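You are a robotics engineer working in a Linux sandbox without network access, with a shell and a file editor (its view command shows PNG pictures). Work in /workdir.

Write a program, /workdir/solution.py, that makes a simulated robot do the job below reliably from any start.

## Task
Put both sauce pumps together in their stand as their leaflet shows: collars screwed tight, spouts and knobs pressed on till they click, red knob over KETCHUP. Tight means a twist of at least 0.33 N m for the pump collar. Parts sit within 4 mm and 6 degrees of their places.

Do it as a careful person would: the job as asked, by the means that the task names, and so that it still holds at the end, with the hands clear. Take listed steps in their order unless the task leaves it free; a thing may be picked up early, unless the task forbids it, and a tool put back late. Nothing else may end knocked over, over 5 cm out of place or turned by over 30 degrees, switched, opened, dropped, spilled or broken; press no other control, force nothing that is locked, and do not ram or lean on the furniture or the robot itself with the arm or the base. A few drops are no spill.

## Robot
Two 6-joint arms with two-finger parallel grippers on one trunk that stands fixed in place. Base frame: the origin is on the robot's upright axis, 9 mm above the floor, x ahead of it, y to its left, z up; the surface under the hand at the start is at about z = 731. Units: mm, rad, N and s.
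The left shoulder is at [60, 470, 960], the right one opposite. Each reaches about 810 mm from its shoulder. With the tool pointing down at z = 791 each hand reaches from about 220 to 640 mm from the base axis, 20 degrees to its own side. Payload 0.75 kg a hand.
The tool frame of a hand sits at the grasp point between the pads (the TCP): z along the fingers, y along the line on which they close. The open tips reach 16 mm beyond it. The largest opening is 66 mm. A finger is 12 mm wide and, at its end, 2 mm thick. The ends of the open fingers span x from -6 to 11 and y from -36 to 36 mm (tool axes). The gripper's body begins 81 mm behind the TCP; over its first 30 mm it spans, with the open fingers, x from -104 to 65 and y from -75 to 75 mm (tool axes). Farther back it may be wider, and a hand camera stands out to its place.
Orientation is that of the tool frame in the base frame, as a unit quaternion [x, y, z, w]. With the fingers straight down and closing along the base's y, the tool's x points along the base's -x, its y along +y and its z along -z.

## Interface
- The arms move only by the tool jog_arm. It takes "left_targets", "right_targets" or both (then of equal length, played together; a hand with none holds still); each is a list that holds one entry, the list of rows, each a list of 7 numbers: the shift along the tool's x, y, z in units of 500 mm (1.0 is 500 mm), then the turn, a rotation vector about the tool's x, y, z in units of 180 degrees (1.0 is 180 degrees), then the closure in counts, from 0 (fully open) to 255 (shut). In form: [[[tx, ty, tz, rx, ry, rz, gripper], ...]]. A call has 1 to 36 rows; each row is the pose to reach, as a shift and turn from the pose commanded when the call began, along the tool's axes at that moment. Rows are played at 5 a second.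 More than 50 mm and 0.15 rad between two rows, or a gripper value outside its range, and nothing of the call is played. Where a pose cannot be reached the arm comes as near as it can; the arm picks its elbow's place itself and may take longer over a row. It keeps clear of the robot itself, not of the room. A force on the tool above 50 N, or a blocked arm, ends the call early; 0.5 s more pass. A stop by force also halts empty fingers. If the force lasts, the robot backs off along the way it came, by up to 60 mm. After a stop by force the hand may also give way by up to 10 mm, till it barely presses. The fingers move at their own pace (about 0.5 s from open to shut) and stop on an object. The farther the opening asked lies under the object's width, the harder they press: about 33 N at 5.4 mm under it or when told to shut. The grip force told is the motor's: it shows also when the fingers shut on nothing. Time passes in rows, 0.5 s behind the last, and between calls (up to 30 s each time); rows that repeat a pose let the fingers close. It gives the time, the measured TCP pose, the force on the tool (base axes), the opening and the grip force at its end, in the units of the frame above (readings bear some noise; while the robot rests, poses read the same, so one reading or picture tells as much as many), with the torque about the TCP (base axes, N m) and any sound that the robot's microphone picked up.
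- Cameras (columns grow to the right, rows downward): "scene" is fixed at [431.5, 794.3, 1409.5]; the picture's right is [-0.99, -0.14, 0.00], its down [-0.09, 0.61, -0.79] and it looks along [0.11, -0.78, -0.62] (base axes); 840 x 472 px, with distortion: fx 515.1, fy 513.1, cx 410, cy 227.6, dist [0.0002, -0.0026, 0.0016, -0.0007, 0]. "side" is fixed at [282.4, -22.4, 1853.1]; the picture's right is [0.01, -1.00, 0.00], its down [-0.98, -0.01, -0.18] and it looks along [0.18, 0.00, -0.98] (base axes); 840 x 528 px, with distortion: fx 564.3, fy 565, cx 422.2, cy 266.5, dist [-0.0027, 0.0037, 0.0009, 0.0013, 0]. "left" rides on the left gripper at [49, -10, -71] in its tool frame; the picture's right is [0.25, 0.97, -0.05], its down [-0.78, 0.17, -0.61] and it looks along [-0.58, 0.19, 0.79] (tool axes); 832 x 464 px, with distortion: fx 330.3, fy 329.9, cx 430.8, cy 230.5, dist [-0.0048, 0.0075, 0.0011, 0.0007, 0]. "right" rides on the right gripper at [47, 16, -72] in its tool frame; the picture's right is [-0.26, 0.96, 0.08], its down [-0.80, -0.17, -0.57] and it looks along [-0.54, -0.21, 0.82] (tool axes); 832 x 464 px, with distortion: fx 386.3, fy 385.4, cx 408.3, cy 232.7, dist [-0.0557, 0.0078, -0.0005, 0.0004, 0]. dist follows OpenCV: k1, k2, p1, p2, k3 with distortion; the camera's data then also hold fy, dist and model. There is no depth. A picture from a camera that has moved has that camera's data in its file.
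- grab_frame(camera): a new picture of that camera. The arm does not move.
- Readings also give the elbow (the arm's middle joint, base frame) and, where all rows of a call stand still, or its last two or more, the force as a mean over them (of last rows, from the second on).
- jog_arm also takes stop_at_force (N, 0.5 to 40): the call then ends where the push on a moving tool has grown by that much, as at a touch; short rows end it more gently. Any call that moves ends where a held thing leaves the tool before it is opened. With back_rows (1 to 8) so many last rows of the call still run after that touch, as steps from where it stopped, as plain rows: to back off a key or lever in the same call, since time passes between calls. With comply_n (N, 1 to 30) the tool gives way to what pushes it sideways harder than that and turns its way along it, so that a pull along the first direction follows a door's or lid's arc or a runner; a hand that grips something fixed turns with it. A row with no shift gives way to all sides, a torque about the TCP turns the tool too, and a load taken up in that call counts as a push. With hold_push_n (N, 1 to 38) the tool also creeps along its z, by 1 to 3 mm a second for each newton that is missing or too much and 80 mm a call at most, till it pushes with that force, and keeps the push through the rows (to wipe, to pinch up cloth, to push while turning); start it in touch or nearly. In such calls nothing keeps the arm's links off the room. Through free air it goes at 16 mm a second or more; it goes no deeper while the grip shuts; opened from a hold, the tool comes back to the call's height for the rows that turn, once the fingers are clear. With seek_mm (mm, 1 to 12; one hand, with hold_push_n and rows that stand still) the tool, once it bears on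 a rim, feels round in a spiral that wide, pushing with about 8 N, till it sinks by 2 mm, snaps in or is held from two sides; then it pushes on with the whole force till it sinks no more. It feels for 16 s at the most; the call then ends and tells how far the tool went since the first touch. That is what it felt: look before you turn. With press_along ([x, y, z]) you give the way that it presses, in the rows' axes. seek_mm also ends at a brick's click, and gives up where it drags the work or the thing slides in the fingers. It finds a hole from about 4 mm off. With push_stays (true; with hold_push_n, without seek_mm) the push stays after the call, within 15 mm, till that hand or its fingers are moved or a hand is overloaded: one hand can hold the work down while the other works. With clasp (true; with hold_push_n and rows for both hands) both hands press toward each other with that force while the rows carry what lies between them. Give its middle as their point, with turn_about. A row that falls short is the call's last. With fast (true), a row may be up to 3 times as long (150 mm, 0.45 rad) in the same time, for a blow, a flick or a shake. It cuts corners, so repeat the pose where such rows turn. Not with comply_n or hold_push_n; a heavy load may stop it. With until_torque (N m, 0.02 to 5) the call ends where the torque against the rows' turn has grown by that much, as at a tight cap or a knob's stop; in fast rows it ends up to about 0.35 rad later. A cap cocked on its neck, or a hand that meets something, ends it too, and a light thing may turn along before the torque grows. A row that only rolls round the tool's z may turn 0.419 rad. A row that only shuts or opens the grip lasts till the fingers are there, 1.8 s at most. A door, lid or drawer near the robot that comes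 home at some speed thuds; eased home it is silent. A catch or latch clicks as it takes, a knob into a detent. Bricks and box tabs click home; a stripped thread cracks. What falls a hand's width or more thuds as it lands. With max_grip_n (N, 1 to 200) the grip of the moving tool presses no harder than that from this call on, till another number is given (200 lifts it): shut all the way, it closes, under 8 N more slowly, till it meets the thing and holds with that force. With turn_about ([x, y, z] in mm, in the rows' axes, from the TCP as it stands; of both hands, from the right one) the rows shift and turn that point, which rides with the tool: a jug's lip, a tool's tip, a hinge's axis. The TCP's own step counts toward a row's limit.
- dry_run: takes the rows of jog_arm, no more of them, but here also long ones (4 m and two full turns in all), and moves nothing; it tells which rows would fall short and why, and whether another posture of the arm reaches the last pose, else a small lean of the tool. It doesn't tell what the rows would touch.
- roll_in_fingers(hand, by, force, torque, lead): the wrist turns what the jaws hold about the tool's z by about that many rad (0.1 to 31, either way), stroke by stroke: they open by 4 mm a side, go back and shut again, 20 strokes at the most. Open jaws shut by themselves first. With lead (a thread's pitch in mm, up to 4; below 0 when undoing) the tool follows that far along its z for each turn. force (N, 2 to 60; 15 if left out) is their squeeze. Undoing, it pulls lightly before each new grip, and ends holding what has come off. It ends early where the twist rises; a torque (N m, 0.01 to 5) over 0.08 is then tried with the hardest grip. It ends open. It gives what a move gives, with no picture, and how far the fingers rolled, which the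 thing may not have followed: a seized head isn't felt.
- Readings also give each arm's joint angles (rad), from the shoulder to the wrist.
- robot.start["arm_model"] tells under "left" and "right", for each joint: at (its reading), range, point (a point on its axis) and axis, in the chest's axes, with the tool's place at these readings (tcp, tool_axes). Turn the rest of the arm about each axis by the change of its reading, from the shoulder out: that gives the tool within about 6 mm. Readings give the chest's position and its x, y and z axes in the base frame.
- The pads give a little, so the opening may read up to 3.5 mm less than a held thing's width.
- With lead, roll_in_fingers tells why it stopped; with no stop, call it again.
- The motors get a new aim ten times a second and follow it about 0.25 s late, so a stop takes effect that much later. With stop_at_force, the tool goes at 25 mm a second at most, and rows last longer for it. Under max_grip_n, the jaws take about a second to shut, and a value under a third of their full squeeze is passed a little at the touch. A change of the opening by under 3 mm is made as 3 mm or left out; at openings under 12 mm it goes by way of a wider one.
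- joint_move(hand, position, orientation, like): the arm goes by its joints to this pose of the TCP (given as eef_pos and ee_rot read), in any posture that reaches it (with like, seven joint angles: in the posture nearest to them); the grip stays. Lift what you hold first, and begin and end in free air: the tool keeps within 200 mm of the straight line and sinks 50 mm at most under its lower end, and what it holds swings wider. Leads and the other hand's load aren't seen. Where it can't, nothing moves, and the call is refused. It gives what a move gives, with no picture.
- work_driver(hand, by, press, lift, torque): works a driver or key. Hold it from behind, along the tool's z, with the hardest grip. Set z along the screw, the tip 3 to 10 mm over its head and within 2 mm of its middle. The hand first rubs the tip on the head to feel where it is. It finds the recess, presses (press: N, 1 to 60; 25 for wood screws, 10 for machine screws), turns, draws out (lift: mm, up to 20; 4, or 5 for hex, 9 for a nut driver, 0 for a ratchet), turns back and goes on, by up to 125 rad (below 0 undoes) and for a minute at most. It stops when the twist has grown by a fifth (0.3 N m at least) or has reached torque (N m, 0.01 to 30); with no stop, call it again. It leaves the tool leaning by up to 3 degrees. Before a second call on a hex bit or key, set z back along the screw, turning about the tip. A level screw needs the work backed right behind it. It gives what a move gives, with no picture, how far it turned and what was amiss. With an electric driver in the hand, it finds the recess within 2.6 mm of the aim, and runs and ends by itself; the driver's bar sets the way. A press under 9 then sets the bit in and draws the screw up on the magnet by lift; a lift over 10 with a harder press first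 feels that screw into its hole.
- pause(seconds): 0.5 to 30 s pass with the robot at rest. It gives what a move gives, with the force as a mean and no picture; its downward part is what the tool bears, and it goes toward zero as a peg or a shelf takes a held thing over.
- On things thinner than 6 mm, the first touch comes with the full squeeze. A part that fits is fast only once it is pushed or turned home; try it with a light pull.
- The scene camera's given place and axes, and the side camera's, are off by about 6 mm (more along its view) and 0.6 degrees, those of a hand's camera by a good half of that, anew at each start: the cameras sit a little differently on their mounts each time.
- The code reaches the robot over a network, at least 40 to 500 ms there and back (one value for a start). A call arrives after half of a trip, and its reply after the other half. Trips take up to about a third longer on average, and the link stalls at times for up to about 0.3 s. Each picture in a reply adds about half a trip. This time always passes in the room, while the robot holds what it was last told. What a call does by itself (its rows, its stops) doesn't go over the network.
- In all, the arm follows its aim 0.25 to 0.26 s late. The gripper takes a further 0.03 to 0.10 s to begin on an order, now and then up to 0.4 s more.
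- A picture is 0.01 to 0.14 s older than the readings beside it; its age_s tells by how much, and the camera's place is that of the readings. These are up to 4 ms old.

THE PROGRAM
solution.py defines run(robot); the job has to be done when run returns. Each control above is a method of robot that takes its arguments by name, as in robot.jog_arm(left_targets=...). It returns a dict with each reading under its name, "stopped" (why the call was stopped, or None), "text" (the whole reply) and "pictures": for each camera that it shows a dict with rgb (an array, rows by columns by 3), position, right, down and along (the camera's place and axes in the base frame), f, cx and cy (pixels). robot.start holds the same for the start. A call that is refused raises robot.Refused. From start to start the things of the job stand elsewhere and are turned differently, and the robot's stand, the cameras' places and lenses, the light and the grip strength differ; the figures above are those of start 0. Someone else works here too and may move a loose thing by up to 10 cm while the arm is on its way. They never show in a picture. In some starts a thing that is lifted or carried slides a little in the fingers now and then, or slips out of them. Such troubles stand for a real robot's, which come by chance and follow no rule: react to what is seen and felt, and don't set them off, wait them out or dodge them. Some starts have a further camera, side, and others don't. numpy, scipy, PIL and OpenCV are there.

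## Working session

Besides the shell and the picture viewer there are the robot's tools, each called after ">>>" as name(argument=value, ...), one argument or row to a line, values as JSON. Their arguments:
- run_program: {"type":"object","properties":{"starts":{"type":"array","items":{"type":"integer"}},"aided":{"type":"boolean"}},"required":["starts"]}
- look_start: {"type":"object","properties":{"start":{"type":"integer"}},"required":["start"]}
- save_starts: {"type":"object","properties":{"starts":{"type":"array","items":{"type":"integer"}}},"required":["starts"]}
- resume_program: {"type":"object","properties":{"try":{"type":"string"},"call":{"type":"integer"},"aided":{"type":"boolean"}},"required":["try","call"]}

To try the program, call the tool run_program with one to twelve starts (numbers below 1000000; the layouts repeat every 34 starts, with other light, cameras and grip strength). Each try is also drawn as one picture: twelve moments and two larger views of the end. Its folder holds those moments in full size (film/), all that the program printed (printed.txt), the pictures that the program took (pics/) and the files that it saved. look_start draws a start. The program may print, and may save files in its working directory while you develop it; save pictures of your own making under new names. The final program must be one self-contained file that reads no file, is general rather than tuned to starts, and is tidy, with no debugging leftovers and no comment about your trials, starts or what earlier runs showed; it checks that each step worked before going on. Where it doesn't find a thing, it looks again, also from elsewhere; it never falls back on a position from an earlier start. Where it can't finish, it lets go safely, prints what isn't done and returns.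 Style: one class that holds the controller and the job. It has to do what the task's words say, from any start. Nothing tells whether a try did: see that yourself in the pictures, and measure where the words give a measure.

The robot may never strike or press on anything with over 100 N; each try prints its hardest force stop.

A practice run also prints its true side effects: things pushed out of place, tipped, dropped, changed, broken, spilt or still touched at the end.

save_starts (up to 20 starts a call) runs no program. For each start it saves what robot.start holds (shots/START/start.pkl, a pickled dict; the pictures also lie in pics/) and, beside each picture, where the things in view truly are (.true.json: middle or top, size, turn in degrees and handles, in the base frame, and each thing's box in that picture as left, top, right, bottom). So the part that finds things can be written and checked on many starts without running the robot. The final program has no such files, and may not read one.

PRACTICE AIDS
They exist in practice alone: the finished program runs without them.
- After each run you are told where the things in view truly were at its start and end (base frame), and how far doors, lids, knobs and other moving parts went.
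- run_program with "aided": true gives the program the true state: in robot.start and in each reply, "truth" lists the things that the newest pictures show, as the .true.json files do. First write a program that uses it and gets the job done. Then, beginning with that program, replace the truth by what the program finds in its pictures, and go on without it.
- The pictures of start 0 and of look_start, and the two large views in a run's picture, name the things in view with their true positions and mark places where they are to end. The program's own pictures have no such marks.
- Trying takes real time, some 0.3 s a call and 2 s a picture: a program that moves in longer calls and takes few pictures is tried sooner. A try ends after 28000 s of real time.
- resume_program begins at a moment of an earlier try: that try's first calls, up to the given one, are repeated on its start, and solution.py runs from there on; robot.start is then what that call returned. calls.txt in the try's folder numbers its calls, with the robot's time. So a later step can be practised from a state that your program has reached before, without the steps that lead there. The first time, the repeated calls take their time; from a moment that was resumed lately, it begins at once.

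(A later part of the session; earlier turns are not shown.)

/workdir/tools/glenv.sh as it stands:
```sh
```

```bash
cd /workdir && cat tools/env.sh; cat tools/dev.py
```

```text
. /workdir/tools/glenv.sh
export LP_NUM_THREADS=0 OPENBLAS_NUM_THREADS=1 MALLOC_MMAP_THRESHOLD_=1000000000 MALLOC_TRIM_THRESHOLD_=1000000000
bgrun(){ python -c "import subprocess,sys;subprocess.Popen(sys.argv[2:],stdout=open(sys.argv[1],'w'),stderr=subprocess.STDOUT,stdin=subprocess.DEVNULL,start_new_session=True,preexec_fn=lambda:__import__('os').nice(15))" "$@"; }
waittrain(){ for i in $(seq 1 114); do pgrep -f "python3.13 tools/train.py" >/dev/null || break; sleep 5; done; }
train2(){ rm -f /dev/shm/n*.bin; bgrun /tmp/train11.log python tools/train.py "$@"; sleep 3; bgrun /tmp/train12.log python tools/train.py "$@"; }
export PYTHONPATH=$PYTHONPATH:/workdir/tools:/workdir/build
tr_(){ awk -v a=$2 -v b=$3 '$1>=a && $1<=b' $(python -c "import view;print(view.folder('$1'))")/trace.txt | grep -v " trace \|  -> (\[" | sed -E 's/ +/ /g;s/\[ /[/g;s/^ ?([0-9]+) [0-9.]+/\1/;s/ \([0-9.]+s\)//;s/ left / L /;s/ right / R /' | cut -c1-${4:-150}; }
ts_(){ tr_ $1 $2 $3 200 | grep -v "^[0-9]* travel\|^[0-9]* watch\|^[0-9]* find .* 0.00 \|^[0-9]* approach \| withdraw \|^[0-9]* -> \|^[0-9]* carry\|^[0-9]* choose" | awk '/glide/{sub(/\] \[[^]]*\] F/,"] F");sub(/Mz [^ ]* /,"")} {print}' | cut -c1-${4:-130}; }
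mock_(){ for n in "$@"; do echo "$n: $(python tools/mock.py $n 2>&1 | uniq -c | tr -s ' ' | sed 's/^ 1 //;s/Both pumps.*/OK/' | tr '\n' ' ' | cut -c1-260)"; done; }
"""Development wrapper: logs calls, looks and states. Options in /workdir/dev.json."""
import sys,os,json,pickle,gzip,time,glob,traceback,shutil,functools,numpy as np
sys.path[:0]=['/workdir/build']
import sol
from sol import *
np.set_printoptions(precision=1,suppress=True,linewidth=170)
def desc(T):z=T[:3,2];return f'{T[:3,3]} t{np.degrees(np.arccos(np.clip(-z[2],-1,1))):.0f} a{np.degrees(np.arctan2(z[1],z[0])):.0f}'
def pdesc(T):return f'{T[:3,3]} tilt {np.degrees(np.arccos(np.clip(T[2,2],-1,1))):.1f} yaw {np.degrees(heading(T)):.1f}'
def short(v):
    if isinstance(v,Record):
        if hasattr(v,'hand'):return v.hand
        if hasattr(v,'kind'):return f'{v.kind.name}#{getattr(v,"number",v.bay)}'
        if hasattr(v,'name'):return v.name
        if hasattr(v,'number'):return str(v.shape)
        return '{'+' '.join(f'{k}={short(x)}' for k,x in vars(v).items())+'}'
    if isinstance(v,np.ndarray):return desc(v) if v.shape==(4,4) else str(v) if v.size<8 else f'arr{v.shape}'
    if isinstance(v,(tuple,list)):return '('+','.join(short(x) for x in v[:6])+')'
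    if isinstance(v,dict):return ','.join(map(str,v))
    if isinstance(v,float):return f'{v:.2f}'
    return str(v)
def save(c,path):
    d={k:v for k,v in vars(c).items() if k not in('robot','net')}
    d['views']=[Record(**{**vars(v),'depth':None}) for v in c.views]
    with gzip.open(path,'wb',1) as f:pickle.dump(d,f)
def load(path,robot=None,cls=None):
    c=object.__new__(cls or PumpAssembly);vars(c).update(pickle.load(gzip.open(path)));c.robot=robot;c.net=sol.load_net()
    if not hasattr(c,'mat'):
        c.mat,c.stand=c.frames[:2];c.mat.shape,c.stand.shape='mat','stand';c.stand.T=np.eye(4);c.landmarks.pop(1);c.stand.kind,c.stand.bay,c.stand.fit=STAND,None,None;c.parts.insert(0,c.stand);c.surveyed=True;c.clicks=0
        for p in c.seated.values():
            if p.parent is c.mat:p.parent=c.stand
            if p.kind.name in('ball','spring'):p.T=pose(at=KINDS[p.kind.name].seat)
        for a in c.arms:a.squeeze=200;a.last_opening=a.opening
    if not hasattr(c,'moves'):
        c.moves=0
        for v in c.views:v.moves=-1
    for v in c.views:v.depth=np.broadcast_to(1e4,v.labels.shape)
    if not hasattr(c,'troubled'):c.troubled=False;c.wanted=c.arms[0].held or c.arms[1].held
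    for p in c.parts:
        if not hasattr(p,"flat"):p.flat=True
        if not hasattr(p,"shunned"):p.shunned=0
        if not hasattr(p,"red"):p.red=.3
        if not hasattr(p,'misses'):p.misses=0;p.doubted=False
        p.kind=KINDS.get(p.kind.name,STAND)
        if not hasattr(p,'home'):p.home=p.bay is not None;p.picks=p.turned=p.clicks=0
    return c
class Logged:
    def __init__(s,robot,n=0):s.r=robot;s.start=robot.start;s.n=n;s.t=robot.start.get('time',0);s.f=open('trace.txt','w',1);s.depth=0;s.log=open('calls.pkl','wb');s.looks=open('looks.pkl','wb');s.pic={};s.truth=None;s.mark=n;s.began=time.time();s.fits={}
    def say(s,*a):print(f'{s.n:4} {s.t:6.1f} '+' '*s.depth,*a,file=s.f)
    c=None;plan=None
    def drop(s,k):
        """opens the fingers during a carry, once for each entry of OPT drops"""
        arm=next((a for a in (s.c.arms if s.c else []) if a.held and a.hand+'_targets' in k),None)
        if not arm or arm.opening or arm.held.shape not in OPT.get('drops',[]):return False
        if s.plan is None or s.plan[0] is not arm.held:s.plan=[arm.held,np.random.randint(*OPT.get('rows',(4,42)))]
        rows=k[arm.hand+'_targets'][0];at=s.plan[1];s.plan[1]-=len(rows)
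        if at>=len(rows) or at>29:return False
        at=max(at,0);rows=(rows+rows[-1:]*3)[:at+3];g=int(max(255-255*(arm.width+12)/66,0))
        k[arm.hand+'_targets']=[rows[:at]+[r[:6]+[g] for r in rows[at:]]+rows[-1:]*4];OPT['drops'].remove(arm.held.shape);s.plan=None;return True
    def __getattr__(s,name):
        def call(**k):
            if s.n-s.mark>OPT.get('patience',130) or time.time()-s.began>60*OPT.get('minutes',70):raise SystemExit('dev limit')
            fake=name=='jog_arm' and s.drop(k)
            try:r=getattr(s.r,name)(**k)
            except s.r.Refused as e:s.say('REFUSED',name,e);raise
            if fake:r['stopped']='stopped: TEST DROP';s.mark=s.n
            s.n+=1;s.t=r.get('time',s.t)
            for cam in r.get('pictures') or {}:s.pic[cam]=s.n
            if r.get('truth'):s.truth=r['truth']
            pickle.dump((s.n,name,k,{a:b for a,b in r.items() if a!='pictures'}),s.log);s.log.flush()
            ex=[l for l in r['text'].split('\n') if 'ound' in l and 'round' not in l or 'heard' in l or 'microph' in l]
            if r.get('stopped') or ex:s.say('!!',r.get('stopped'),*ex)
            return r
        return s.r.Refused if name=='Refused' else call
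QUIET=set('''surround set_upright clearance unexplained scatter look_from get_clear loose blur neighbour in_the_way take onlookers point_ahead scale add_part listen add_frame loosen size angles base_of pose_of in_world in_frame hang twists belief believe in_sight fit take_in look ground guesses lay note_pose note play drive reach
 cruise trace room obstacles load apart routes grips_of crowding strain holds spots berth over stir check_grip grips_well advance check_held make_room run pictures persist steps seat pose_in fetch lower_in'''.split())
class Dev(PumpAssembly):
    def steps(c):return [(k,b) for k,b in super().steps() if not((k.name,b) in c.seated and c.seated[k.name,b].home) and k.name not in OPT.get('skip',[]) and b*OPT.get('bay',0)>=0]
    def persist(c,times,step,*a):return True if step==c.survey and c.surveyed else super().persist(times,step,*a)
    def onlookers(c,arm,*a):
        r=super().onlookers(arm,*a);m=[x for x in OPT.get('miss',[]) if arm.held and x[0]==arm.held.shape]
        if m:
            OPT['miss'].remove(m[0]);W=c.pose_of(arm.held);x=m[0][1:];c.check_held(arm,*r);c.close_in(arm,nudged(W,np.r_[0,0,x[3]*DEG,c.mat.T[:3,:3]@x[:3]])@inverse(arm.held.T))
            c.open_to(arm,arm.width+12);c.robot.pause(seconds=.5);c.open_to(arm,0);c.robot.mark=c.robot.n;raise RuntimeError('TEST MISS')
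        return r
    def take_in(c,pictures,*a,**k):
        t=time.process_time();r=super().take_in(pictures,*a,**k);R=c.robot
        frames=[(f.shape,c.pose_of(f),c.size(f),getattr(f,'fit',None),f.number,bool(f.parent and f.parent.arm)) for f in c.frames if f.shape and f.known]
        for name,v in zip(pictures,c.views[-len(pictures):]):
            pickle.dump(dict(n=R.pic.get(name,0),name=name,pic={k:x for k,x in pictures[name].items() if k!='rgb'},labels=cv2.imencode('.png',v.labels)[1],C=c.pose_of(v.camera),frames=frames,truth=R.truth,
                             offsets=c.offsets,tools={a.hand:(c.pose_of(a.tool),float(a.width),c.angles(a)) for a in c.arms}),R.looks)
        R.looks.flush();R.fits={p.number:p.fit for p in c.parts};R.say('look',*pictures,f'stand {r:.2f}',' '.join(f'{p.kind.name[:3]}{p.number}:{p.fit:.2f}' for p in c.parts if p.fit is not None and (p.fit<.6 or p.parent.arm or p is getattr(c,'focus',None))),f'({time.process_time()-t:.1f}s)',
                              *[f'held {pdesc(c.pose_of(a.held))}' for a in c.arms if a.held]);return r
def traced(name):
    f=getattr(PumpAssembly,name)
    def g(c,*a,**k):
        R=c.robot
        if name in OPT.get('keep',['put_in','insert','screw','seek','set_down','pick','push_home','recover']):
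            vs=c.views;c.views=[Record(**{**vars(v),'rgb':None}) for v in vs] if c.seated else vs;save(c,f'state_{R.n:04}_{name}.pkl');c.views=vs
        if name=='approach':c.focus=a[1]
        if name in('put_in','screw','push_home'):
            R.mark=R.n;R.say('real',round((time.time()-R.began)/60,1))
            if name=='put_in' and a[0].name==OPT.get('until'):raise SystemExit('dev end')
        leaf=name in('glide','open_to','travel','hop','find','plan','choose','redness','inspect')
        if not leaf and name!='close_in':R.say(name,*map(short,a),*[f'{x}={short(y)}' for x,y in k.items()])
        R.depth+=1;t=time.process_time()
        try:r=f(c,*a,**k)
        except Exception as e:R.say('xx',name,repr(e)[:200]);raise
        finally:R.depth-=1
        t=time.process_time()-t;t=f'({t:.1f}s)' if t>.3 else ''
        if name=='glide':e=gap(a[1],c.pose_of(a[0].tool));R.say(name,a[0].hand,desc(a[1]),'err',e[3:],np.degrees(e[:3]),'F',a[0].force,'Mz',a[0].moment[2],'w',a[0].width,*map(short,k.values()))
        elif name=='open_to':R.say(name,a[0].hand,short(float(a[1])),'->',a[0].width)
        elif name in('travel','hop'):R.say(name,a[0].hand,desc(c.pose_of(a[0].tool)),'err',gap(links(a[0].shoulder,a[1])[3],c.base_of(a[0].tool))[3:] if a[1:] else '',t)
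        elif name=='find':R.say(name,short(a[0]),f'{a[0].fit:.2f}',pdesc(c.pose_of(a[0])),t)
        elif name=='inspect':
            if a[0].fit is not None and a[0].fit!=R.fits.get(a[0].number):R.say('refit',short(a[0]),f'{a[0].fit:.2f}',pdesc(c.pose_of(a[0])),t)
        elif leaf:R.say(name,*map(short,a),'->',short(r),t)
        elif r is not None and name not in('carry',) and not(name in('close_in','watch') and r):R.say(' ->',short(r))
        return r
    return g
OPT=json.load(open('/workdir/dev.json')) if os.path.exists('/workdir/dev.json') else {}
if '_start' in os.getcwd():OPT.update(OPT.get('per',{}).get(os.getcwd().split('_start')[1].split('_')[0],{}))
for n,f in vars(PumpAssembly).items():
    if callable(f) and n not in QUIET and n not in OPT.get('quiet',[]) and not n.startswith('_') and not isinstance(f,staticmethod):setattr(Dev,n,traced(n))
def run(robot):
    t0=time.process_time();open('code.py.txt','w').write(open('/workdir/build/sol.py').read().split('\nWEIGHTS = ')[0])
    if robot.start.get('time',0)>0:
        here=os.getcwd().split('_start')[1].split('_')[0]
        path=[p for p in OPT['states'] if p.split('_start')[1].split('/')[0].split('_')[0]==here][0];R=Logged(robot,int(path.split('state_')[1][:4]));c=load('/workdir/runs/'+path,R,Dev)
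    else:R=Logged(robot);c=Dev(R)
    R.c=c
    try:
        if OPT.get('script'):exec(open('/workdir/'+OPT['script']).read(),{**globals(),'c':c,'R':R})
        else:c.run()
    except SystemExit as e:R.say(e);print(e)
    except Exception:R.say(traceback.format_exc());print(traceback.format_exc()[-400:])
    save(c,f'state_{R.n:04}_end.pkl');print(f'calls {R.n} time {R.t:.0f} cpu {time.process_time()-t0:.0f} seated {len(c.seated)}')
```

```bash
cd /workdir && sed -n 1,350p code/h_job.py
```

```text
    # ---------------------------------------------------------------------------------------------- finding

    def find_stand(self, pictures):
        """Places the stand by the pictures, then each camera by the stand."""
        tops = []
        for picture in pictures.values():
            view, C = develop(self.net, picture), camera_pose(picture)
            rays = rays_through(view, *np.nonzero((view.labels == L.rim) | (view.labels == L.well))) @ C[:3, :3].T
            points = C[:3, 3] + rays * (830 - C[2, 3]) / rays[:, 2:]
            tops.append(points[self.random.random(len(rays)) < (norm(points - C[:3, 3]) / view.focal / 2) ** 2])
        tops = np.concatenate(tops)
        tops = tops[norm(tops[:, :2]) < 900]
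        if len(tops) < 50:
            return False
        self.mat.T = pose(at=np.median(tops, 0) - 80 * Z)
        self.loosen(self.mat, (.03, .03, 5, 20, 20, 10))
        return any([self.take_in({name: pictures[name]}) for name in sorted(pictures, reverse=True)])

    def look_from(self, arms, point, rise, nearest):
        """Takes a view of a point with the first of some hands that can get one."""
        for arm in arms:
            if self.watch(arm, point, rise=rise, nearest=nearest):
                return self.look(arm.hand)

    def look_round(self, arm):
        """Takes views of a hand's side of the table, and behind the stand once it is known what stands in the way."""
        for x, y, z in ((-170, 70, 30), (10, 190, 30), (-160, 300, 30), (-20, 380, 30), (85, 50, 8))[:4 + self.surveyed]:
            self.look_from([arm], apply(self.mat.T, (x, y * SIDE[arm.hand], z)), 35 + z, 160 + 4 * z)

    def survey(self):
        """Finds the stand and all the parts."""
        if not self.find_stand(self.pictures(*self.cameras)):
            for arm in self.arms:
                self.drive(arm, joint_line([self.angles(arm), self.angles(arm) - [0, .1, 0, 0, .1, 0]]))
            raise RuntimeError("the stand is not to be seen")
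        for arm in self.arms:
            self.look_round(arm)
        for kind in sorted(KINDS.values(), key=lambda kind: -kind.shape.radius):
            for _ in kind.bays:
                self.find(self.add_part(kind, np.zeros(6)), self.views)
        self.ketchup = max((1, -1), key=lambda side: self.redness(self.stand, L.ketchup, side))
        self.surveyed = True
        return True

    def seek(self, part):
        """Looks for a part round its last place, all over the table and closely at each hint; tells whether it plainly shows."""
        def by_distance(T):
            return sorted(self.arms, key=lambda arm: norm(self.in_world(self.mat, T)[:3, 3] - arm.shoulder))

        def fit_near(T, distance):
            (near, far), point = by_distance(T), apply(self.in_world(self.mat, T), part.kind.shape.middle)
            self.look_from([near, far], point, 65, distance)
            if self.find(part, self.views[-1:]):
                point = apply(self.pose_of(part), part.kind.shape.middle)
                self.look_from([far, near], point, 40, 160 + part.kind.shape.radius)
                self.find(part, self.views[-2:])
            return part.fit

        was, part.known, part.doubted, self.views = part.T, False, False, []
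        self.look(*(name for name in self.cameras if name not in HANDS))
        if fit_near(was, 300) > PLAIN:
            return True
        for arm in [None] + by_distance(was):
            if arm:
                self.look_round(arm)
            if self.find(part, self.views) > PLAIN:
                return True
            part.known = False
            hints = [poses[0] for poses in self.guesses(part.kind, self.views) if len(poses)]
            if any(fit_near(T, 160 + 1.3 * part.kind.shape.radius) for T in hints[:2]):
                return part.fit > PLAIN
        return self.find(part, self.views) > PLAIN

    # --------------------------------------------------------------------------------------------- handling

    def surround(self, arm, part, holds, number):
        """Brings the fingers round a part for one of its grips; gives the tool's pose."""
        opening, arm.grasp = holds.openings[[number]], holds.widths[number] * self.scale
        planned = self.holds(arm, part, self.pose_of(part)[None], self.grips_of(holds)[[number]], opening, 35)[1]
        return self.approach(arm, part, planned[0, 0], opening)

    def approach(self, arm, part, planned, opening):
        """Takes the tool to a planned pose at a part, as corrected by what the hand's camera sees; gives that pose."""
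        kind, grip = part.kind, inverse(self.pose_of(part)) @ planned
        arm.opening, arm.release = opening[0] * self.scale, opening
        self.make_room(arm, self.reach(arm, planned[None], np.zeros(6))[0])
        self.travel(arm, self.reach(arm, backed(planned, 45), np.zeros(6))[0])
        for back in (16, 0):
            if part.bay is None:
                self.lay(part, 1 + back / 8)
            else:
                self.stir(part)
            part.known = self.inspect(part, arm.hand) or part.bay is not None
            tool = nearest_like(kind, self.pose_of(part), planned @ inverse(grip), self.scale) @ grip
            if not part.known or span(tool, planned, 50) > 9:
                raise RuntimeError(f"the {kind.name} has moved")
            free = np.isfinite(self.crowding(tool[None], opening, self.obstacles(part), lenient=True)[0])
            if not (free and self.close_in(arm, backed(tool, back), 1.3 + back / 12)):
                raise RuntimeError(f"the way to the {kind.name} is blocked")
        return tool

    def pick(self, arm, part, number):
        """Takes a part with one of its grips and lifts it."""
        tool = self.surround(arm, part, part.kind.holds, number)
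        slip = gap(np.eye(4), inverse(self.pose_of(arm.tool)) @ tool) * [0, 1, 0, 1, 0, 1]
        self.open_to(arm, 0)
        arm.held, arm.tries, part.parent = part, 0, arm.tool
        part.T = nudged(np.eye(4), slip) @ inverse(self.grips_of(part.kind.holds)[number])
        self.loosen(part, (1.3, 4, 1.3, 1.3, .6, 1.3))
        self.check_grip(arm)
        self.glide(arm, shifted(tool, 35 * Z))
        self.get_clear(arm, -3)
        self.check_held(arm, arm.hand)

    def grips_well(self, arm):
        return max(arm.grasp - 5, .6) < arm.width < arm.grasp + 3

    def check_grip(self, arm):
        if not self.grips_well(arm):
            raise RuntimeError(f"the {arm.held.kind.name} is not in the grip")

    def check_held(self, arm, *cameras):
        self.check_grip(arm)
        was = inverse(arm.held.T)
        if not self.inspect(arm.held, *cameras) or norm((inverse(arm.held.T) - was)[:3, 3]) > 15:
            raise RuntimeError(f"the {arm.held.kind.name} has slid in the grip")

    def withdraw(self, arm):
        """Opens the hand and draws it back."""
        arm.held, arm.squeeze = None, FULL_SQUEEZE
        self.open_to(arm, max(arm.release[0] * self.scale, arm.width + 4))
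        self.glide(arm, backed(self.pose_of(arm.tool), 42))

    def get_clear(self, arm, wanted):
        """Draws a hand back, or straight up if it holds a part, until it has the room that is wanted."""
        here = self.pose_of(arm.tool)
        ways = np.array([shifted(here, by * Z) if arm.held else backed(here, by / 2) for by in range(0, 101, 20)])
        room = self.room(ways, self.load(arm), self.obstacles(), 40).min(0).clip(None, wanted)
        best = (room - 99 * (self.reach(arm, ways)[1] < -.05)).argmax()
        if best:
            self.glide(arm, ways[best])

    def carry(self, arm, places, height):
        """Takes the held part to so many mm over the best of some places; gives its pose there and the arm's postures."""
        part = arm.held
        costs, tools = self.holds(arm, part, places, inverse(part.T)[None], arm.release, height, lenient=True)
        if not np.isfinite(costs.min()):
            raise RuntimeError(f"the {part.kind.name} sits badly in the hand")
        may_roll = (places[:, 2, 2] < .9) & (part.kind.turns == ROUND)
        tool = tools[(costs[:, 0] + 10 * may_roll).argmin(), 0]
        postures = self.reach(arm, shifted(tool, np.outer([height, height / 2, 0], Z)), np.zeros(6))[0]
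        self.make_room(arm, postures)
        self.travel(arm, postures[0])
        self.blur(part, SLIDING)
        self.check_grip(arm)
        return tool @ part.T, postures

    def set_down(self, arm, spots):
        """Lays the held part down on the best of some spots."""
        part, kind = arm.held, arm.held.kind
        spot = self.carry(arm, spots, 26)[0]
        if kind.name == "spout" and spot[2, 2] > .9:
            holder = self.landmarks[4 if self.in_frame(self.mat, spot)[1, 3] > 0 else 9]
            self.lower_in(arm, Record(kind=kind, bay=0, host=holder, T=self.in_frame(self.mat, spot)))
        else:
            self.inspect(part, arm.hand)
            self.close_in(arm, nearest_like(kind, spot, self.pose_of(part), self.scale) @ inverse(part.T), 2, 6)
        self.hang(part, self.mat, (3, 3, 3, 2, 2, 2))
        self.withdraw(arm)
        part.known = self.inspect(part, arm.hand) and arm.tries < 3
        self.lay(part, 1)

    def recover(self):
        """After trouble, lets go of what the hands do not hold well and draws them out of tight places."""
        self.troubled = True
        for arm in self.arms:
            part, here = arm.held, self.pose_of(arm.tool)
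            if part and not self.grips_well(arm):
                if arm.width > 1.2 and here[2, 3] > self.mat.T[2, 3] + 25 and self.inspect(part, arm.hand):
                    arm.grasp = arm.width
                else:
                    self.hang(part, self.mat, np.zeros(6))
                    part.T, part.known, arm.held = shifted(part.T, -part.T[2, 3] * Z), False, None
            if arm.opening == 0 and not arm.held:
                self.withdraw(arm)
            else:
                self.get_clear(arm, 8)

    # ------------------------------------------------------------------------------------------- assembling

    def berth(self, kind, bay):
        """Where a kind of part belongs in a bay: the part that takes it, and its pose there."""
        return Record(kind=kind, bay=bay, host=self.seated.get((kind.host, bay), self.stand), T=pose(at=kind.seat * [1, bay, 1]))

    def over(self, berth, height=0):
        """The pose of a part on its way in, so many mm over its berth.

        High up, a collar goes by the top of the plunger. The grate leans, to leave room for a finger at the stand's wall.
        """
        kind, aside = berth.kind, np.zeros(3)
        T = self.in_world(berth.host, shifted(berth.T, kind.mouth * Z))
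        T = pose(aligning(T[:3, 2], self.mat.T[:3, 2]) @ T[:3, :3], T[:3, 3])
        if kind.name == "collar":
            top = self.in_world(self.seated["plunger", berth.bay], pose(at=73 * Z))
            aside = (inverse(T) @ top)[:3, 3] * [1, 1, 0] * np.interp(height, [24, 34], [0, 1])
        T = T @ pose(at=aside + (height - kind.mouth) * self.scale * Z)
        return T @ swung(np.eye(4), about(Y, -20 * DEG), -21.5 * self.scale * X) if kind.name == "grate" else T

    def stir(self, frame):
        """Allows for the play of a seated part and of those that it sits in."""
        while frame is not self.mat:
            rocking = .1 * (frame.parent is not self.mat)
            self.blur(frame, (rocking, rocking, .5, .5, .5, rocking))
            frame = frame.parent

    def onlookers(self, arm, point, postures, rise=30):
        """The cameras for an arm's work at a point: its own, and the other hand's if that can be brought to bear."""
        watched = norm(point - arm.other.shoulder) < 900 and self.watch(arm.other, point, postures, rise)
        return [arm.hand, arm.other.hand] if watched else [arm.hand]

    def lower_in(self, arm, berth):
        """Lines the held part up over a berth and lowers it in, a push fit only into the mouth; gives the cameras used.

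        A single camera judges distance poorly, so further attempts then aim nearer to it and farther from it.
        """
        part, kind, tight = arm.held, berth.kind, berth.bay and berth.kind.force

        def goal(height):
            return nearest_like(kind, shifted(self.over(berth, height), aside), planned @ part.T, self.scale)

        def tool_at(height):
            return goal(height) @ inverse(part.T)

        def miss(height):
            return gap(self.pose_of(part), goal(height))[3:]

        def has_entered(height):
            self.blur(part, SLIDING)
            self.check_held(arm, *cameras)
            return apply(self.pose_of(part) - goal(height), kind.shape.V[kind.shape.V[:, 2] < 2])[:, 2].max() < 3.3

        def coax(height):
            self.wiggle(arm, shifted(self.pose_of(arm.tool), miss(height).clip(-5, 5)))
            if tight and miss(height)[2] < -1.5:
                self.press(arm, shifted(self.pose_of(arm.tool), miss(height)), kind.force)

        def enter(mouth, attempt):
            sight = unit((self.pose_of(part) - self.pose_of(self.cameras[arm.hand]))[:3, 3] * [1, 1, 0])
            aside[:] = sight * (0, -4, 4)[attempt] * (len(cameras) == 1)
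            for _ in range(3):
                self.close_in(arm, tool_at(mouth + 4), 1)
                held_up = miss(mouth + 4)[2] < -8
                self.check_held(arm, *cameras)
                if held_up and miss(mouth + 4)[2] < -8:
                    raise RuntimeError(f"something lies in the way of the {kind.name}")
                if norm(miss(mouth + 4)[:2]) < 1.2:
                    break
            height = max(mouth - 7, kind.drop)
            self.glide(arm, tool_at(height), 3)
            if miss(height)[2] > -3.5 and (kind.name == "ball" or mouth < 11 and attempt or has_entered(height)):
                return True
            coax(height)
            return has_entered(height)

        def sink(height):
            for wiggles in range(3):
                if wiggles:
                    self.wiggle(arm, tool_at(height + max(-miss(height)[2] - 5, 0)))
                if self.close_in(arm, tool_at(height), 2, 7):
                    break
            if norm(miss(height)[:2]) > 5:
                raise RuntimeError(f"the {kind.name} is pushed aside")

        place, postures = self.carry(arm, self.over(berth, kind.drop)[None], kind.mouth - kind.drop + 14)
        planned, aside = place @ inverse(part.T), np.zeros(3)
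        cameras = self.onlookers(arm, self.over(berth, kind.mouth)[:3, 3], postures, 30 if berth.bay else 55)
        self.stir(berth.host)
        self.check_held(arm, *cameras)
        for mouth in (kind.mouth - 23, 22.3) if kind.name == "collar" else (kind.mouth,):
            if not any(enter(mouth, attempt) for attempt in range(3)):
                raise RuntimeError(f"the {kind.name} does not go in")
        if not tight:
            for height in [mouth - 20] * (mouth - kind.drop > 40) + [kind.drop]:
                sink(height)
        return cameras

    def insert(self, arm, berth):
        """Puts the held part in; a push fit is pressed at least hard enough to stay."""
        part, kind = arm.held, berth.kind
        part.clicks = self.clicks
        cameras = self.lower_in(arm, berth)
        way, arm.held = gap(self.pose_of(part), self.over(berth, kind.drop))[3:], None
        self.seat(part, berth, self.in_frame(berth.host, self.pose_of(part)))
        self.loosen(part, (1.5, 1.5, 2, 1, 1, 3))
        tool = self.point_ahead(arm, part, cameras)
        part.T = shifted(berth.T, kind.drop * Z * (kind.proud > 3))
        self.loosen(part, (2, 2, 3, 1, 1, 3))
        if kind.force:
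            self.press(arm, shifted(tool, way), kind.force)
        self.set_upright(arm, part, cameras)
        self.withdraw(arm)
        self.check_seat(part, *cameras)

    def point_ahead(self, arm, part, cameras):
        """Turns a spout that the hand holds in its socket to the front; gives the tool's pose that also sets it upright."""
        tool = self.pose_of(arm.tool)
        for _ in range(3 * (part.kind.name == "spout")):
            self.blur(part, (1.5, 1.5, 4, .3, .3, .5))
            self.inspect(part, *cameras)
            W = self.pose_of(part)
            off = np.mean([heading(self.in_frame(frame, W)) for frame in (part.parent, self.stand)])
            righting = about(Z, -off) @ aligning(W[:3, 2], self.pose_of(part.parent)[:3, 2])
            tool = swung(self.pose_of(arm.tool), righting, apply(W, 7 * Z))
            self.robot.say("point_ahead", round(off / DEG, 1), gap(np.eye(4), part.T)[:2] / DEG, part.fit)
            if abs(off) < 1.5 * DEG:
                break
            self.glide(arm, tool, 2)
            part.T = pose(at=part.T[:3, 3])
        return tool

    def set_upright(self, arm, part, cameras):
        """Draws the rod of a plunger over the middle of its barrel, while a push keeps the barrel from tipping."""
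        tool, aside = self.pose_of(arm.tool), np.zeros(3)
        for _ in range(4 * (part.kind.name == "plunger")):
            self.stir(part.parent)
            self.blur(part, (2, 2, 0, .3, .3, .5))
            self.inspect(part, *cameras)
            lean = (self.pose_of(part) - self.mat.T)[:3, 2]
            self.robot.say("set_upright", lean / DEG, part.fit)
            if norm(lean) < 2 * DEG:
                break
            aside = np.clip(aside - 52 * lean, -8, 8)
            for force in (14, 0):
                self.glide(arm, shifted(tool, aside), 2, -force * Z)

    def seat(self, part, berth, T):
        part.T, part.parent, part.bay, part.known = T, berth.host, berth.bay, True
        self.seated[berth.kind.name, berth.bay] = part

    def pose_in(self, berth, part):
        """The pose of a part in the host of a berth, if it lies there; else None."""
        kind = berth.kind
        T, level = nearest_like(kind, self.in_frame(berth.host, self.pose_of(part)), berth.T), pose(at=min(kind.mouth, 2 * kind.shape.middle[2]) * Z * (not kind.pushes))
        miss = gap(berth.T @ level, T @ level)
        self.robot.say("pose_in", kind.name, miss / ([DEG] * 3 + [1] * 3), part.fit)
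        straight = norm(miss[:2]) < (16 if kind.proud > 3 else 4) * DEG and abs(miss[2]) < (20 if kind.proud > 3 else 6) * DEG
        return T if straight and norm(miss[3:5]) < 4.5 and -6 < miss[5] < kind.proud else None

    def check_seat(self, part, *cameras):
        """Makes sure that a part lies in its berth; what is hidden in the barrel must not show anywhere near."""
```

```bash
cd /workdir && sed -n 351,702p code/h_job.py; cat code/z_end.py
```

```text
        kind, berth = part.kind, self.berth(part.kind, part.bay)
        self.stir(berth.host)
        shows = self.inspect(part, *cameras)
        if kind.name in HIDDEN:
            astray = (self.find(part, self.views[-len(cameras):]) > PLAIN
                      and norm((self.pose_of(part) - self.over(berth, kind.mouth))[:3, 3]) < 150)
            T = self.pose_in(berth, part) if astray else berth.T
        else:
            T = self.pose_in(berth, part) if shows or self.find(part, self.views[-len(cameras):]) else None
        if T is None:
            self.hang(part, self.mat, (2, 2, 2, 1, 1, 1))
            self.seated.pop((kind.name, part.bay)).bay = None
            raise RuntimeError(f"the {kind.name} is not in its place")
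        part.T, part.parent, part.known = T, berth.host, True
        part.home = {"plunger": T[2, 3] - kind.seat[2] < 2, "collar": False}.get(kind.name, not kind.pushes or self.clicks > part.clicks)

    def press(self, arm, home, most):
        """Pushes the tool down to a pose, harder whenever it is held up, until a click is heard or the push is at its most."""
        def height():
            return (self.pose_of(arm.tool) - home)[2, 3]

        clicks, force = self.clicks, 3
        while self.clicks == clicks and height() > 0 and force <= most:
            was = height()
            self.glide(arm, shifted(home, (was - 3) * Z), 3, -force * Z)
            force += 4 * (was - height() < 2)
        self.glide(arm, shifted(home, height() * Z), push=0 * Z)

    def push_home(self, part):
        """Presses a push fit that has been put in: a plunger down on its spring, the others until they click."""
        kind, pushes = part.kind, part.kind.pushes
        costs = [self.holds(arm, part, self.pose_of(part)[None], self.grips_of(pushes), pushes.openings, 35)[0][0]
                 + pushes.costs for arm in self.arms]
        if not np.isfinite(np.min(costs)):
            raise RuntimeError(f"the {kind.name} cannot be reached")
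        hand, number = np.unravel_index(np.argmin(costs), np.shape(costs))
        arm = self.arms[hand]
        tool, cameras = self.surround(arm, part, pushes, number), [arm.hand]
        if kind.name == "spout":
            cameras = self.onlookers(arm, self.pose_of(part)[:3, 3] + 30 * Z, self.reach(arm, np.array([tool, backed(tool, 42)]))[0])
        self.open_to(arm, 0)
        tool = self.point_ahead(arm, part, cameras)
        self.press(arm, shifted(tool, (kind.seat[2] - part.T[2, 3] - 8) * Z), 43)
        self.set_upright(arm, part, cameras)
        self.withdraw(arm)
        self.loosen(part, (2, 2, 2, .7, .7, 3))
        self.check_seat(part, *cameras)

    def widest_swing(self, collar):
        """The arm, the grip and the first and last azimuth of the widest swing round a collar's axis."""
        axis, found = pose(at=self.over(self.berth(collar.kind, collar.bay), 4)[:3, 3]), []
        for arm, (tips, *_) in itertools.product(self.arms, grips((0, 0, 15), 0, tilts=range(20, 91, 5), beyond=10, play=0)):
            grip = stretched(tips, self.scale) @ pose(at=-TIPS)
            azimuths = np.arctan2(*(axis[:3, 3] - arm.shoulder)[1::-1]) + np.arange(70, -71, -4) * DEG
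            tools = axis @ pose(about(Z, azimuths)) @ grip
            q, margin = self.reach(arm, tools, BENT)
            room = self.room(shifted(tools, -4 * Z), hand_balls(58 * self.scale), self.obstacles(collar), 9).min(0)
            ends = np.flatnonzero(np.diff(np.r_[False, (margin > .02) & (q[:, 4] > .27) & (room > 2), False]))
            found += [(b - a + q[a:b, 4].min(), Record(arm=arm, grip=grip, first=azimuths[a], last=azimuths[b - 1]))
                      for a, b in ends.reshape(-1, 2) if b - a > 4]
        if not found:
            raise RuntimeError("the collar cannot be reached")
        return max(found, key=lambda swing: swing[0])[1]

    def screw(self, collar):
        """Turns a collar down, stroke by stroke, until it is tight.

        It is run down with so light a grip that the fingers slide at the thread's end, before the stand would turn along.
        When it resists or sinks no more, the full grip turns it by small steps and the twist is read after each.
        """
        swing, pivot = self.widest_swing(collar), self.pose_of(collar)[:3, 3]
        arm, first, last = swing.arm, swing.first, swing.last

        def tool_at(azimuth):
            return pose(about(Z, azimuth), pivot) @ swing.grip

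        def height():
            return collar.T[2, 3] - collar.kind.seat[2]

        def sweep(start, end, squeeze=0):
            arm.opening, arm.squeeze = 0 if squeeze else 58 * self.scale, squeeze or FULL_SQUEEZE
            self.drive(arm, self.trace(arm, tool_at(start + (end - start) * eased(abs(end - start) / .115))),
                       -2 * Z if squeeze else None)
            self.robot.say("sweep", round((end - start) / DEG), squeeze, arm.moment[2], arm.force, arm.width, gap(tool_at(end), self.pose_of(arm.tool))[2:] / ([DEG] + [1] * 3))
            return arm.moment[2]

        def wrench(start):
            twists = []
            while len(twists) < (8 if max(twists, default=0) > .22 else 3) and max(twists, default=0) < VERY_TIGHT:
                twists.append(sweep(start, start - 2.5 * DEG, FULL_SQUEEZE))
                start -= 2.5 * DEG
            return start, max(twists) > TIGHT

        arm.opening, arm.release = 58 * self.scale, np.array([58])
        middle = np.clip(np.arctan2(*(pivot - arm.shoulder)[1::-1]), last + 15 * DEG, first - 10 * DEG)
        self.make_room(arm, self.reach(arm, tool_at(np.linspace(first, last, 5)), BENT)[0])
        self.travel(arm, self.reach(arm, backed(tool_at(middle), 30), BENT)[0])
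        self.look(arm.hand)
        pivot, azimuth, turned, heights, stalled, tight = self.pose_of(collar)[:3, 3], middle, 0, {}, False, False
        self.close_in(arm, tool_at(middle), 1.3)
        while turned < 10 * np.pi and not tight:
            heights[turned] = height()
            if height() < 2.2:
                first, last = min(first, middle + 36 * DEG), max(last, middle - 30 * DEG)
            sweep(azimuth, first)
            twist, azimuth, turned = sweep(first, last, 24 if stalled else 12), last, turned + first - last
            strain = twist + norm(gap(tool_at(last), self.pose_of(arm.tool))[3:5]) / 30
            self.stir(collar.parent)
            self.loosen(collar, (1, 1, 0, .5, .5, 1.2))
            self.look(arm.hand)
            pivot[2] = self.pose_of(collar)[2, 3]
            stalled = any(turned - then > 2.5 and was - height() < .45 for then, was in heights.items())
            self.robot.say("collar", round(turned / 2 / np.pi, 2), collar.T[:3, 3] - collar.kind.seat, self.pose_of(collar)[:3, 3] - pivot, collar.fit, "stand", self.stand.T[:2, 3], round(heading(self.stand.T) / DEG, 1))
            if height() < 3 and (stalled or strain > .17 + .06 * height()):
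                sweep(last, middle + 10 * DEG)
                azimuth, tight = wrench(middle + 10 * DEG)
        self.withdraw(arm)
        self.loosen(self.stand, (0, 0, 2, 3, 3, 0), .5)
        self.loosen(collar, (1.5, 1.5, 0, .7, .7, 2))
        self.check_seat(collar, arm.hand)
        collar.home = tight and height() < 3

    def choose(self, berth):
        """The loose part for a berth: one that already lies on it, else the one on its side, or the knob in its colour.

        A ball or spring that was lost right over the barrel and shows nowhere has fallen in.
        """
        def distance(part):
            return norm((self.pose_of(part) - self.over(berth))[:2, 3])

        def merit(part):
            if berth.kind.name == "knob":
                return (part.red if part.known else .3) * berth.bay * self.ketchup
            return part.known, distance(part) < 50, part.T[1, 3] * berth.bay

        parts = self.loose(berth.kind.name)
        for part in parts:
            if not part.known:
                may_be_in = berth.kind.name in HIDDEN and distance(part) < 12
                if not self.seek(part) and may_be_in:
                    part.T, part.known = self.in_frame(self.mat, self.over(berth)), True
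        part = max(parts, key=merit)
        if not part.known or any(other.picks and not other.known for other in parts):
            raise RuntimeError(f"the {berth.kind.name} is not to be seen")
        return part

    def neighbour(self, part, poses, within):
        """The other loose part that comes nearest to a part at some poses, if within so many mm."""
        others = [other for other in self.parts[1:] if other.parent is self.mat and other.known and other is not part
                  and other.misses < 2]
        gaps = [self.clearance(part, poses, [(other.shape, self.pose_of(other), self.scale)], within) for other in others]
        return others[np.argmin(gaps)] if min(gaps, default=within) < within else None

    def in_the_way(self, part, berth):
        return self.neighbour(part, np.array([self.over(berth, height) for height in (0, berth.kind.mouth)]), 8)

    def hindrance(self, part, goals, cost):
        """A loose part, if any, without which it costs far less to take a part to one of some poses."""
        other = self.neighbour(part, np.r_[self.pose_of(part)[None], goals[:1]], 70)
        if not other:
            return None
        other.known = False
        found = other if self.plan(part, goals, 6).cost < min(cost - 15, 60) else self.hindrance(part, goals, cost)
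        other.known = True
        return found

    def nudge(self, part, points, ways):
        """Pushes a part with the shut fingers by the first of some ways, each through a point, that a hand can go."""
        azimuth, tilt, roll, rise = np.mgrid[-120:121:20, 10:51:8, -90:91:20, 0:4:3.5].reshape(4, -1)
        leans = pose(tool_axes(azimuth * DEG, tilt * DEG) @ about(Z, roll * DEG), np.outer(rise, Z)) @ pose(at=-TIPS)
        shut = 0 * rise
        for point, way in zip(points, ways * [1, 1, 0]):
            short = shut + 150
            for _ in range(15):
                tools = shifted(leans, point - np.outer(short, unit(way)))
                room = self.room(tools, hand_balls(0), [(part.shape, self.pose_of(part), self.scale)], 30).min(0)
                short -= room - 2
            way = way + 2 * unit(way)
            costs = ([self.strain(arm, tools, 35) for arm in self.arms] + np.where(short > 0, short / 2 + rise, np.inf)
                     + self.crowding(tools, shut, self.obstacles(), lenient=True)
                     + self.crowding(shifted(tools, way), shut, self.obstacles(part)))
            if np.isfinite(costs.min()):
                hand, number = np.unravel_index(costs.argmin(), costs.shape)
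                self.push_along(self.arms[hand], self.approach(self.arms[hand], part, tools[number], shut[:1]), way)
                part.known = False
                return True
        return False

    def push_along(self, arm, tool, way):
        """Moves the tool on against a light load, but not against a jam, and then draws it back."""
        lag = np.zeros(3)
        for share in np.linspace(0, 1, int(norm(way) / 15) + 2)[1:].repeat(2):
            if norm(lag) < 10:
                lag = self.glide(arm, shifted(tool, share * way + lag), 3)[3:]
        self.glide(arm, backed(shifted(self.pose_of(arm.tool), -3 * unit(way)), 42))

    def edge_in(self, part, berth):
        """Nudges a grate that lies on the rim of its pan toward its place, first by its sides and then by its ends."""
        home = self.in_world(berth.host, berth.T)
        W = nearest_like(part.kind, self.pose_of(part), home)
        faces, aside = np.array([X, X, -X, -X, Y, -Y]), np.outer([45, -45, 45, -45, 0, 0], Y)
        points, outward = (faces * (21.5, 94.5, 0) + aside + 11 * Z) * self.scale, faces @ W[:3, :3].T
        out = (apply(W - home, (points + aside) * [1, 1, 0]) * outward * [1, 1, 0]).sum(1)
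        worst = [k for k in np.argsort(-out) if out[k] > 1.5 and (k < 4 or out[:4].max() < 2.5)]
        return self.nudge(part, apply(W, points[worst]), -outward[worst] * out[worst, None])

    def shove(self, part):
        """Nudges a part that no grip can take toward more room, and rather toward the robot and away from the stand."""
        W, length = self.pose_of(part), 20 + part.kind.shape.radius / 3
        ways = about(Z, np.arange(12) * 30 * DEG) @ self.mat.T[:3, 0]
        things = [thing for thing in self.obstacles(part) if thing[0] != "ground"]
        room = [sum(self.clearance(part, shifted(W, share * length * way + 4 * Z)[None], things, 40)
                    for share in (.3, .6, 1, 2)) for way in ways]
        wish = 10 * (unit((W - self.mat.T)[:3, 3]) - X)
        best = np.argsort(self.random.normal(0, 2, len(ways)) - ways @ wish - room)[:7]
        return self.nudge(part, [apply(W, part.kind.shape.middle)] * len(best), ways[best] * length)

    def take(self, part, goals):
        """Picks a part up with the grip that suits its way to one of some poses, or else what hinders that."""
        part.picks, part.misses = part.picks + 1, part.misses + 1
        plan, tipped = self.plan(part, goals, 2 + 2 * part.picks), None
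        other = plan.cost > 30 and self.hindrance(part, goals, plan.cost)
        if other:
            return self.take(other, self.spots(other))
        if not np.isfinite(plan.cost) and part.T[2, 2] < .6:
            tipped = self.spots(part, tipped=True)
            plan = self.plan(part, tipped, 99)
        if not np.isfinite(plan.cost):
            if part.misses > 1 and self.shove(part):
                return None
            part.known = False
            raise RuntimeError(f"the {part.kind.name} cannot be reached")
        plan.arm.spots = tipped if plan.spot is None else plan.spot[None]
        widths = part.kind.holds.widths
        part.shunned += (part.misses > 1) * 3 * ((widths == widths[plan.grip]) + self.random.random(len(widths)))
        self.pick(plan.arm, part, plan.grip)
        part.misses, part.shunned = 0, 0

    def fetch(self, berth):
        """Picks up the part for a berth, unless it turns out to lie there; first, what lies in the way."""
        part, kind = self.choose(berth), berth.kind
        T, part.clicks, self.wanted = self.pose_in(berth, part), self.clicks, part
        if T is not None:
            part.home = kind.proud < 3
            return self.seat(part, berth, T)
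        for other in self.parts[1:]:
            if self.troubled and other.doubted and other.bay is None and other is not part:
                self.seek(other)
        self.troubled = False
        if kind.name == "grate" and part.T[2, 2] > .9 and (np.abs(part.T[:2, 3] - TRAY_X * X[:2]) < (18, 60)).all():
            if self.edge_in(part, berth):
                return None
        other = self.in_the_way(part, berth) or part.misses > 2 and self.neighbour(part, self.pose_of(part)[None], 35)
        return self.take(other, self.spots(other)) if other else self.take(part, self.over(berth, kind.drop)[None])

    def loose(self, name):
        return [part for part in self.parts if part.shape == name and part.bay is None]

    def free_ball(self):
        """One step toward getting a ball out from behind the stand, where no hand reaches; tells whether none is there.

        It is nudged along with the foot of a barrel, which can be done only until the lids are on.
        """
        arm = max(self.arms, key=lambda arm: bool(arm.held))
        for part in self.loose("ball") + self.loose("barrel"):
            if not part.known:
                self.persist(3, self.seek, part)
        ball = next((ball for ball in self.loose("ball") if ball.known and ball.T[0, 3] > 55 and abs(ball.T[1, 3]) < 128), None)
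        if arm.held and (not ball or arm.held.shape != "barrel" or arm.spots is not None or arm.tries > 2):
            arm.tries += 1
            return self.set_down(arm, self.spots(arm.held) if arm.spots is None or arm.tries > 2 else arm.spots)
        if not ball:
            return True
        way = unit((np.array([85, np.copysign(170, ball.T[1, 3]), 0]) - ball.T[:3, 3]) * [1, 1, 0])
        start, end = (self.in_world(self.mat, pose(at=np.maximum(ball.T[:3, 3] + by * way, (78, -999, 5.5)))) for by in (-32, 5))
        if not arm.held:
            return self.take(min(self.loose("barrel"), key=lambda part: (part.misses, norm(part.T[:3, 3] - ball.T[:3, 3]))), start[None])
        arm.tries += 1
        place, postures = self.carry(arm, start[None], 45)
        cameras = self.onlookers(arm, self.pose_of(ball)[:3, 3] + 8 * Z, postures, 40)
        self.check_held(arm, *cameras)
        tool = nearest_like(arm.held.kind, place, self.pose_of(arm.held)) @ inverse(arm.held.T)
        self.close_in(arm, tool, 1.5, 7)
        self.glide(arm, shifted(tool, (end - start)[:3, 3]), 2.5)
        self.glide(arm, shifted(tool, 45 * Z))
        arm.tries = 0
        self.look(*self.cameras)
        self.find(ball, self.views[-len(self.cameras):])
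        return False

    def advance(self, berth):
        """One step toward having a part home in a berth, from the state that things are in; tells whether it is home."""
        kind, key = berth.kind, (berth.kind.name, berth.bay)
        part, place = self.seated.get(key), self.over(berth, kind.mouth)[:3, 3]
        arm = min(self.arms, key=lambda arm: (not arm.held, norm(place - arm.shoulder)))
        if arm.held:
            arm.tries += 1
            if arm.tries > 2 or arm.held is not self.wanted or self.in_the_way(arm.held, berth):
                self.set_down(arm, self.spots(arm.held))
            elif arm.spots is None:
                self.insert(arm, berth)
            else:
                self.set_down(arm, arm.spots)
        elif not part:
            self.fetch(berth)
        elif kind.name == "collar":
            self.screw(part)
        elif kind.pushes and self.clicks == part.clicks:
            self.push_home(part)
        elif self.watch(arm, place, rise=50):
            self.check_seat(part, arm.hand)
        return key in self.seated and self.seated[key].home

    def leave(self):
        """Lays down what the hands still hold and takes them clear."""
        for arm in self.arms:
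            if arm.held:
                self.set_down(arm, self.spots(arm.held))
            self.park(arm)
        return True

    def persist(self, times, step, *arguments):
        """Repeats a step until it tells that it is done, clearing up after each trouble, unless the same one keeps coming."""
        troubles, met = (RuntimeError, ValueError, self.robot.Refused), []
        for _ in range(times):
            try:
                if step(*arguments):
                    return True
            except troubles as trouble:
                print("Trouble:", str(trouble)[:80])
                with contextlib.suppress(*troubles):
                    self.recover()
                met.append(str(trouble))
                if met.count(met[-1]) > 9:
                    break
        return False

    def steps(self):
        """The kinds of part and their bays, in the leaflet's order."""
        return [(kind, bay) for kind in KINDS.values() for bay in sorted(kind.bays, key=lambda bay: bay * self.mat.T[1, 3])]

    def put_in(self, kind, bay):
        if kind.name == "lid" and len(self.loose("lid")) == 2:
            self.persist(24, self.free_ball)
        return self.persist(30, self.advance, self.berth(kind, bay))

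    def run(self):
        ready = self.persist(4, self.survey)
        left = list(itertools.dropwhile(lambda step: ready and self.put_in(*step), self.steps()))
        if ready and not self.persist(4, self.leave):
            print("The hands could not be taken clear.")
        print("Not done: " + ", ".join(kind.name for kind, _ in left) if left else "Both pumps are put together.")

def run(robot):
    PumpAssembly(robot).run()
```

```bash
cd /workdir && . tools/env.sh && mock_ 3 30 12
```

```text
3: alone:plunger alone:spout OK calls 413 time 1083 plans spout:26 | picks 25 hindr 
30: Traceback (most recent call last): File "/workdir/tools/mock.py", line 64, in <module> R=Logged(F);c=load(sorted(glob.glob(d+'/state_*put_in.pkl'))[0] if '_' in sys.argv[1] else scene(sys.argv[1]),R,Mock);F.q={a.hand:a.q for a in c.arms};first={x.number:x.T fo
12: lost spout alone:pan alone:spout OK calls 368 time 962 plans spout:18 | picks 21 hindr 
```

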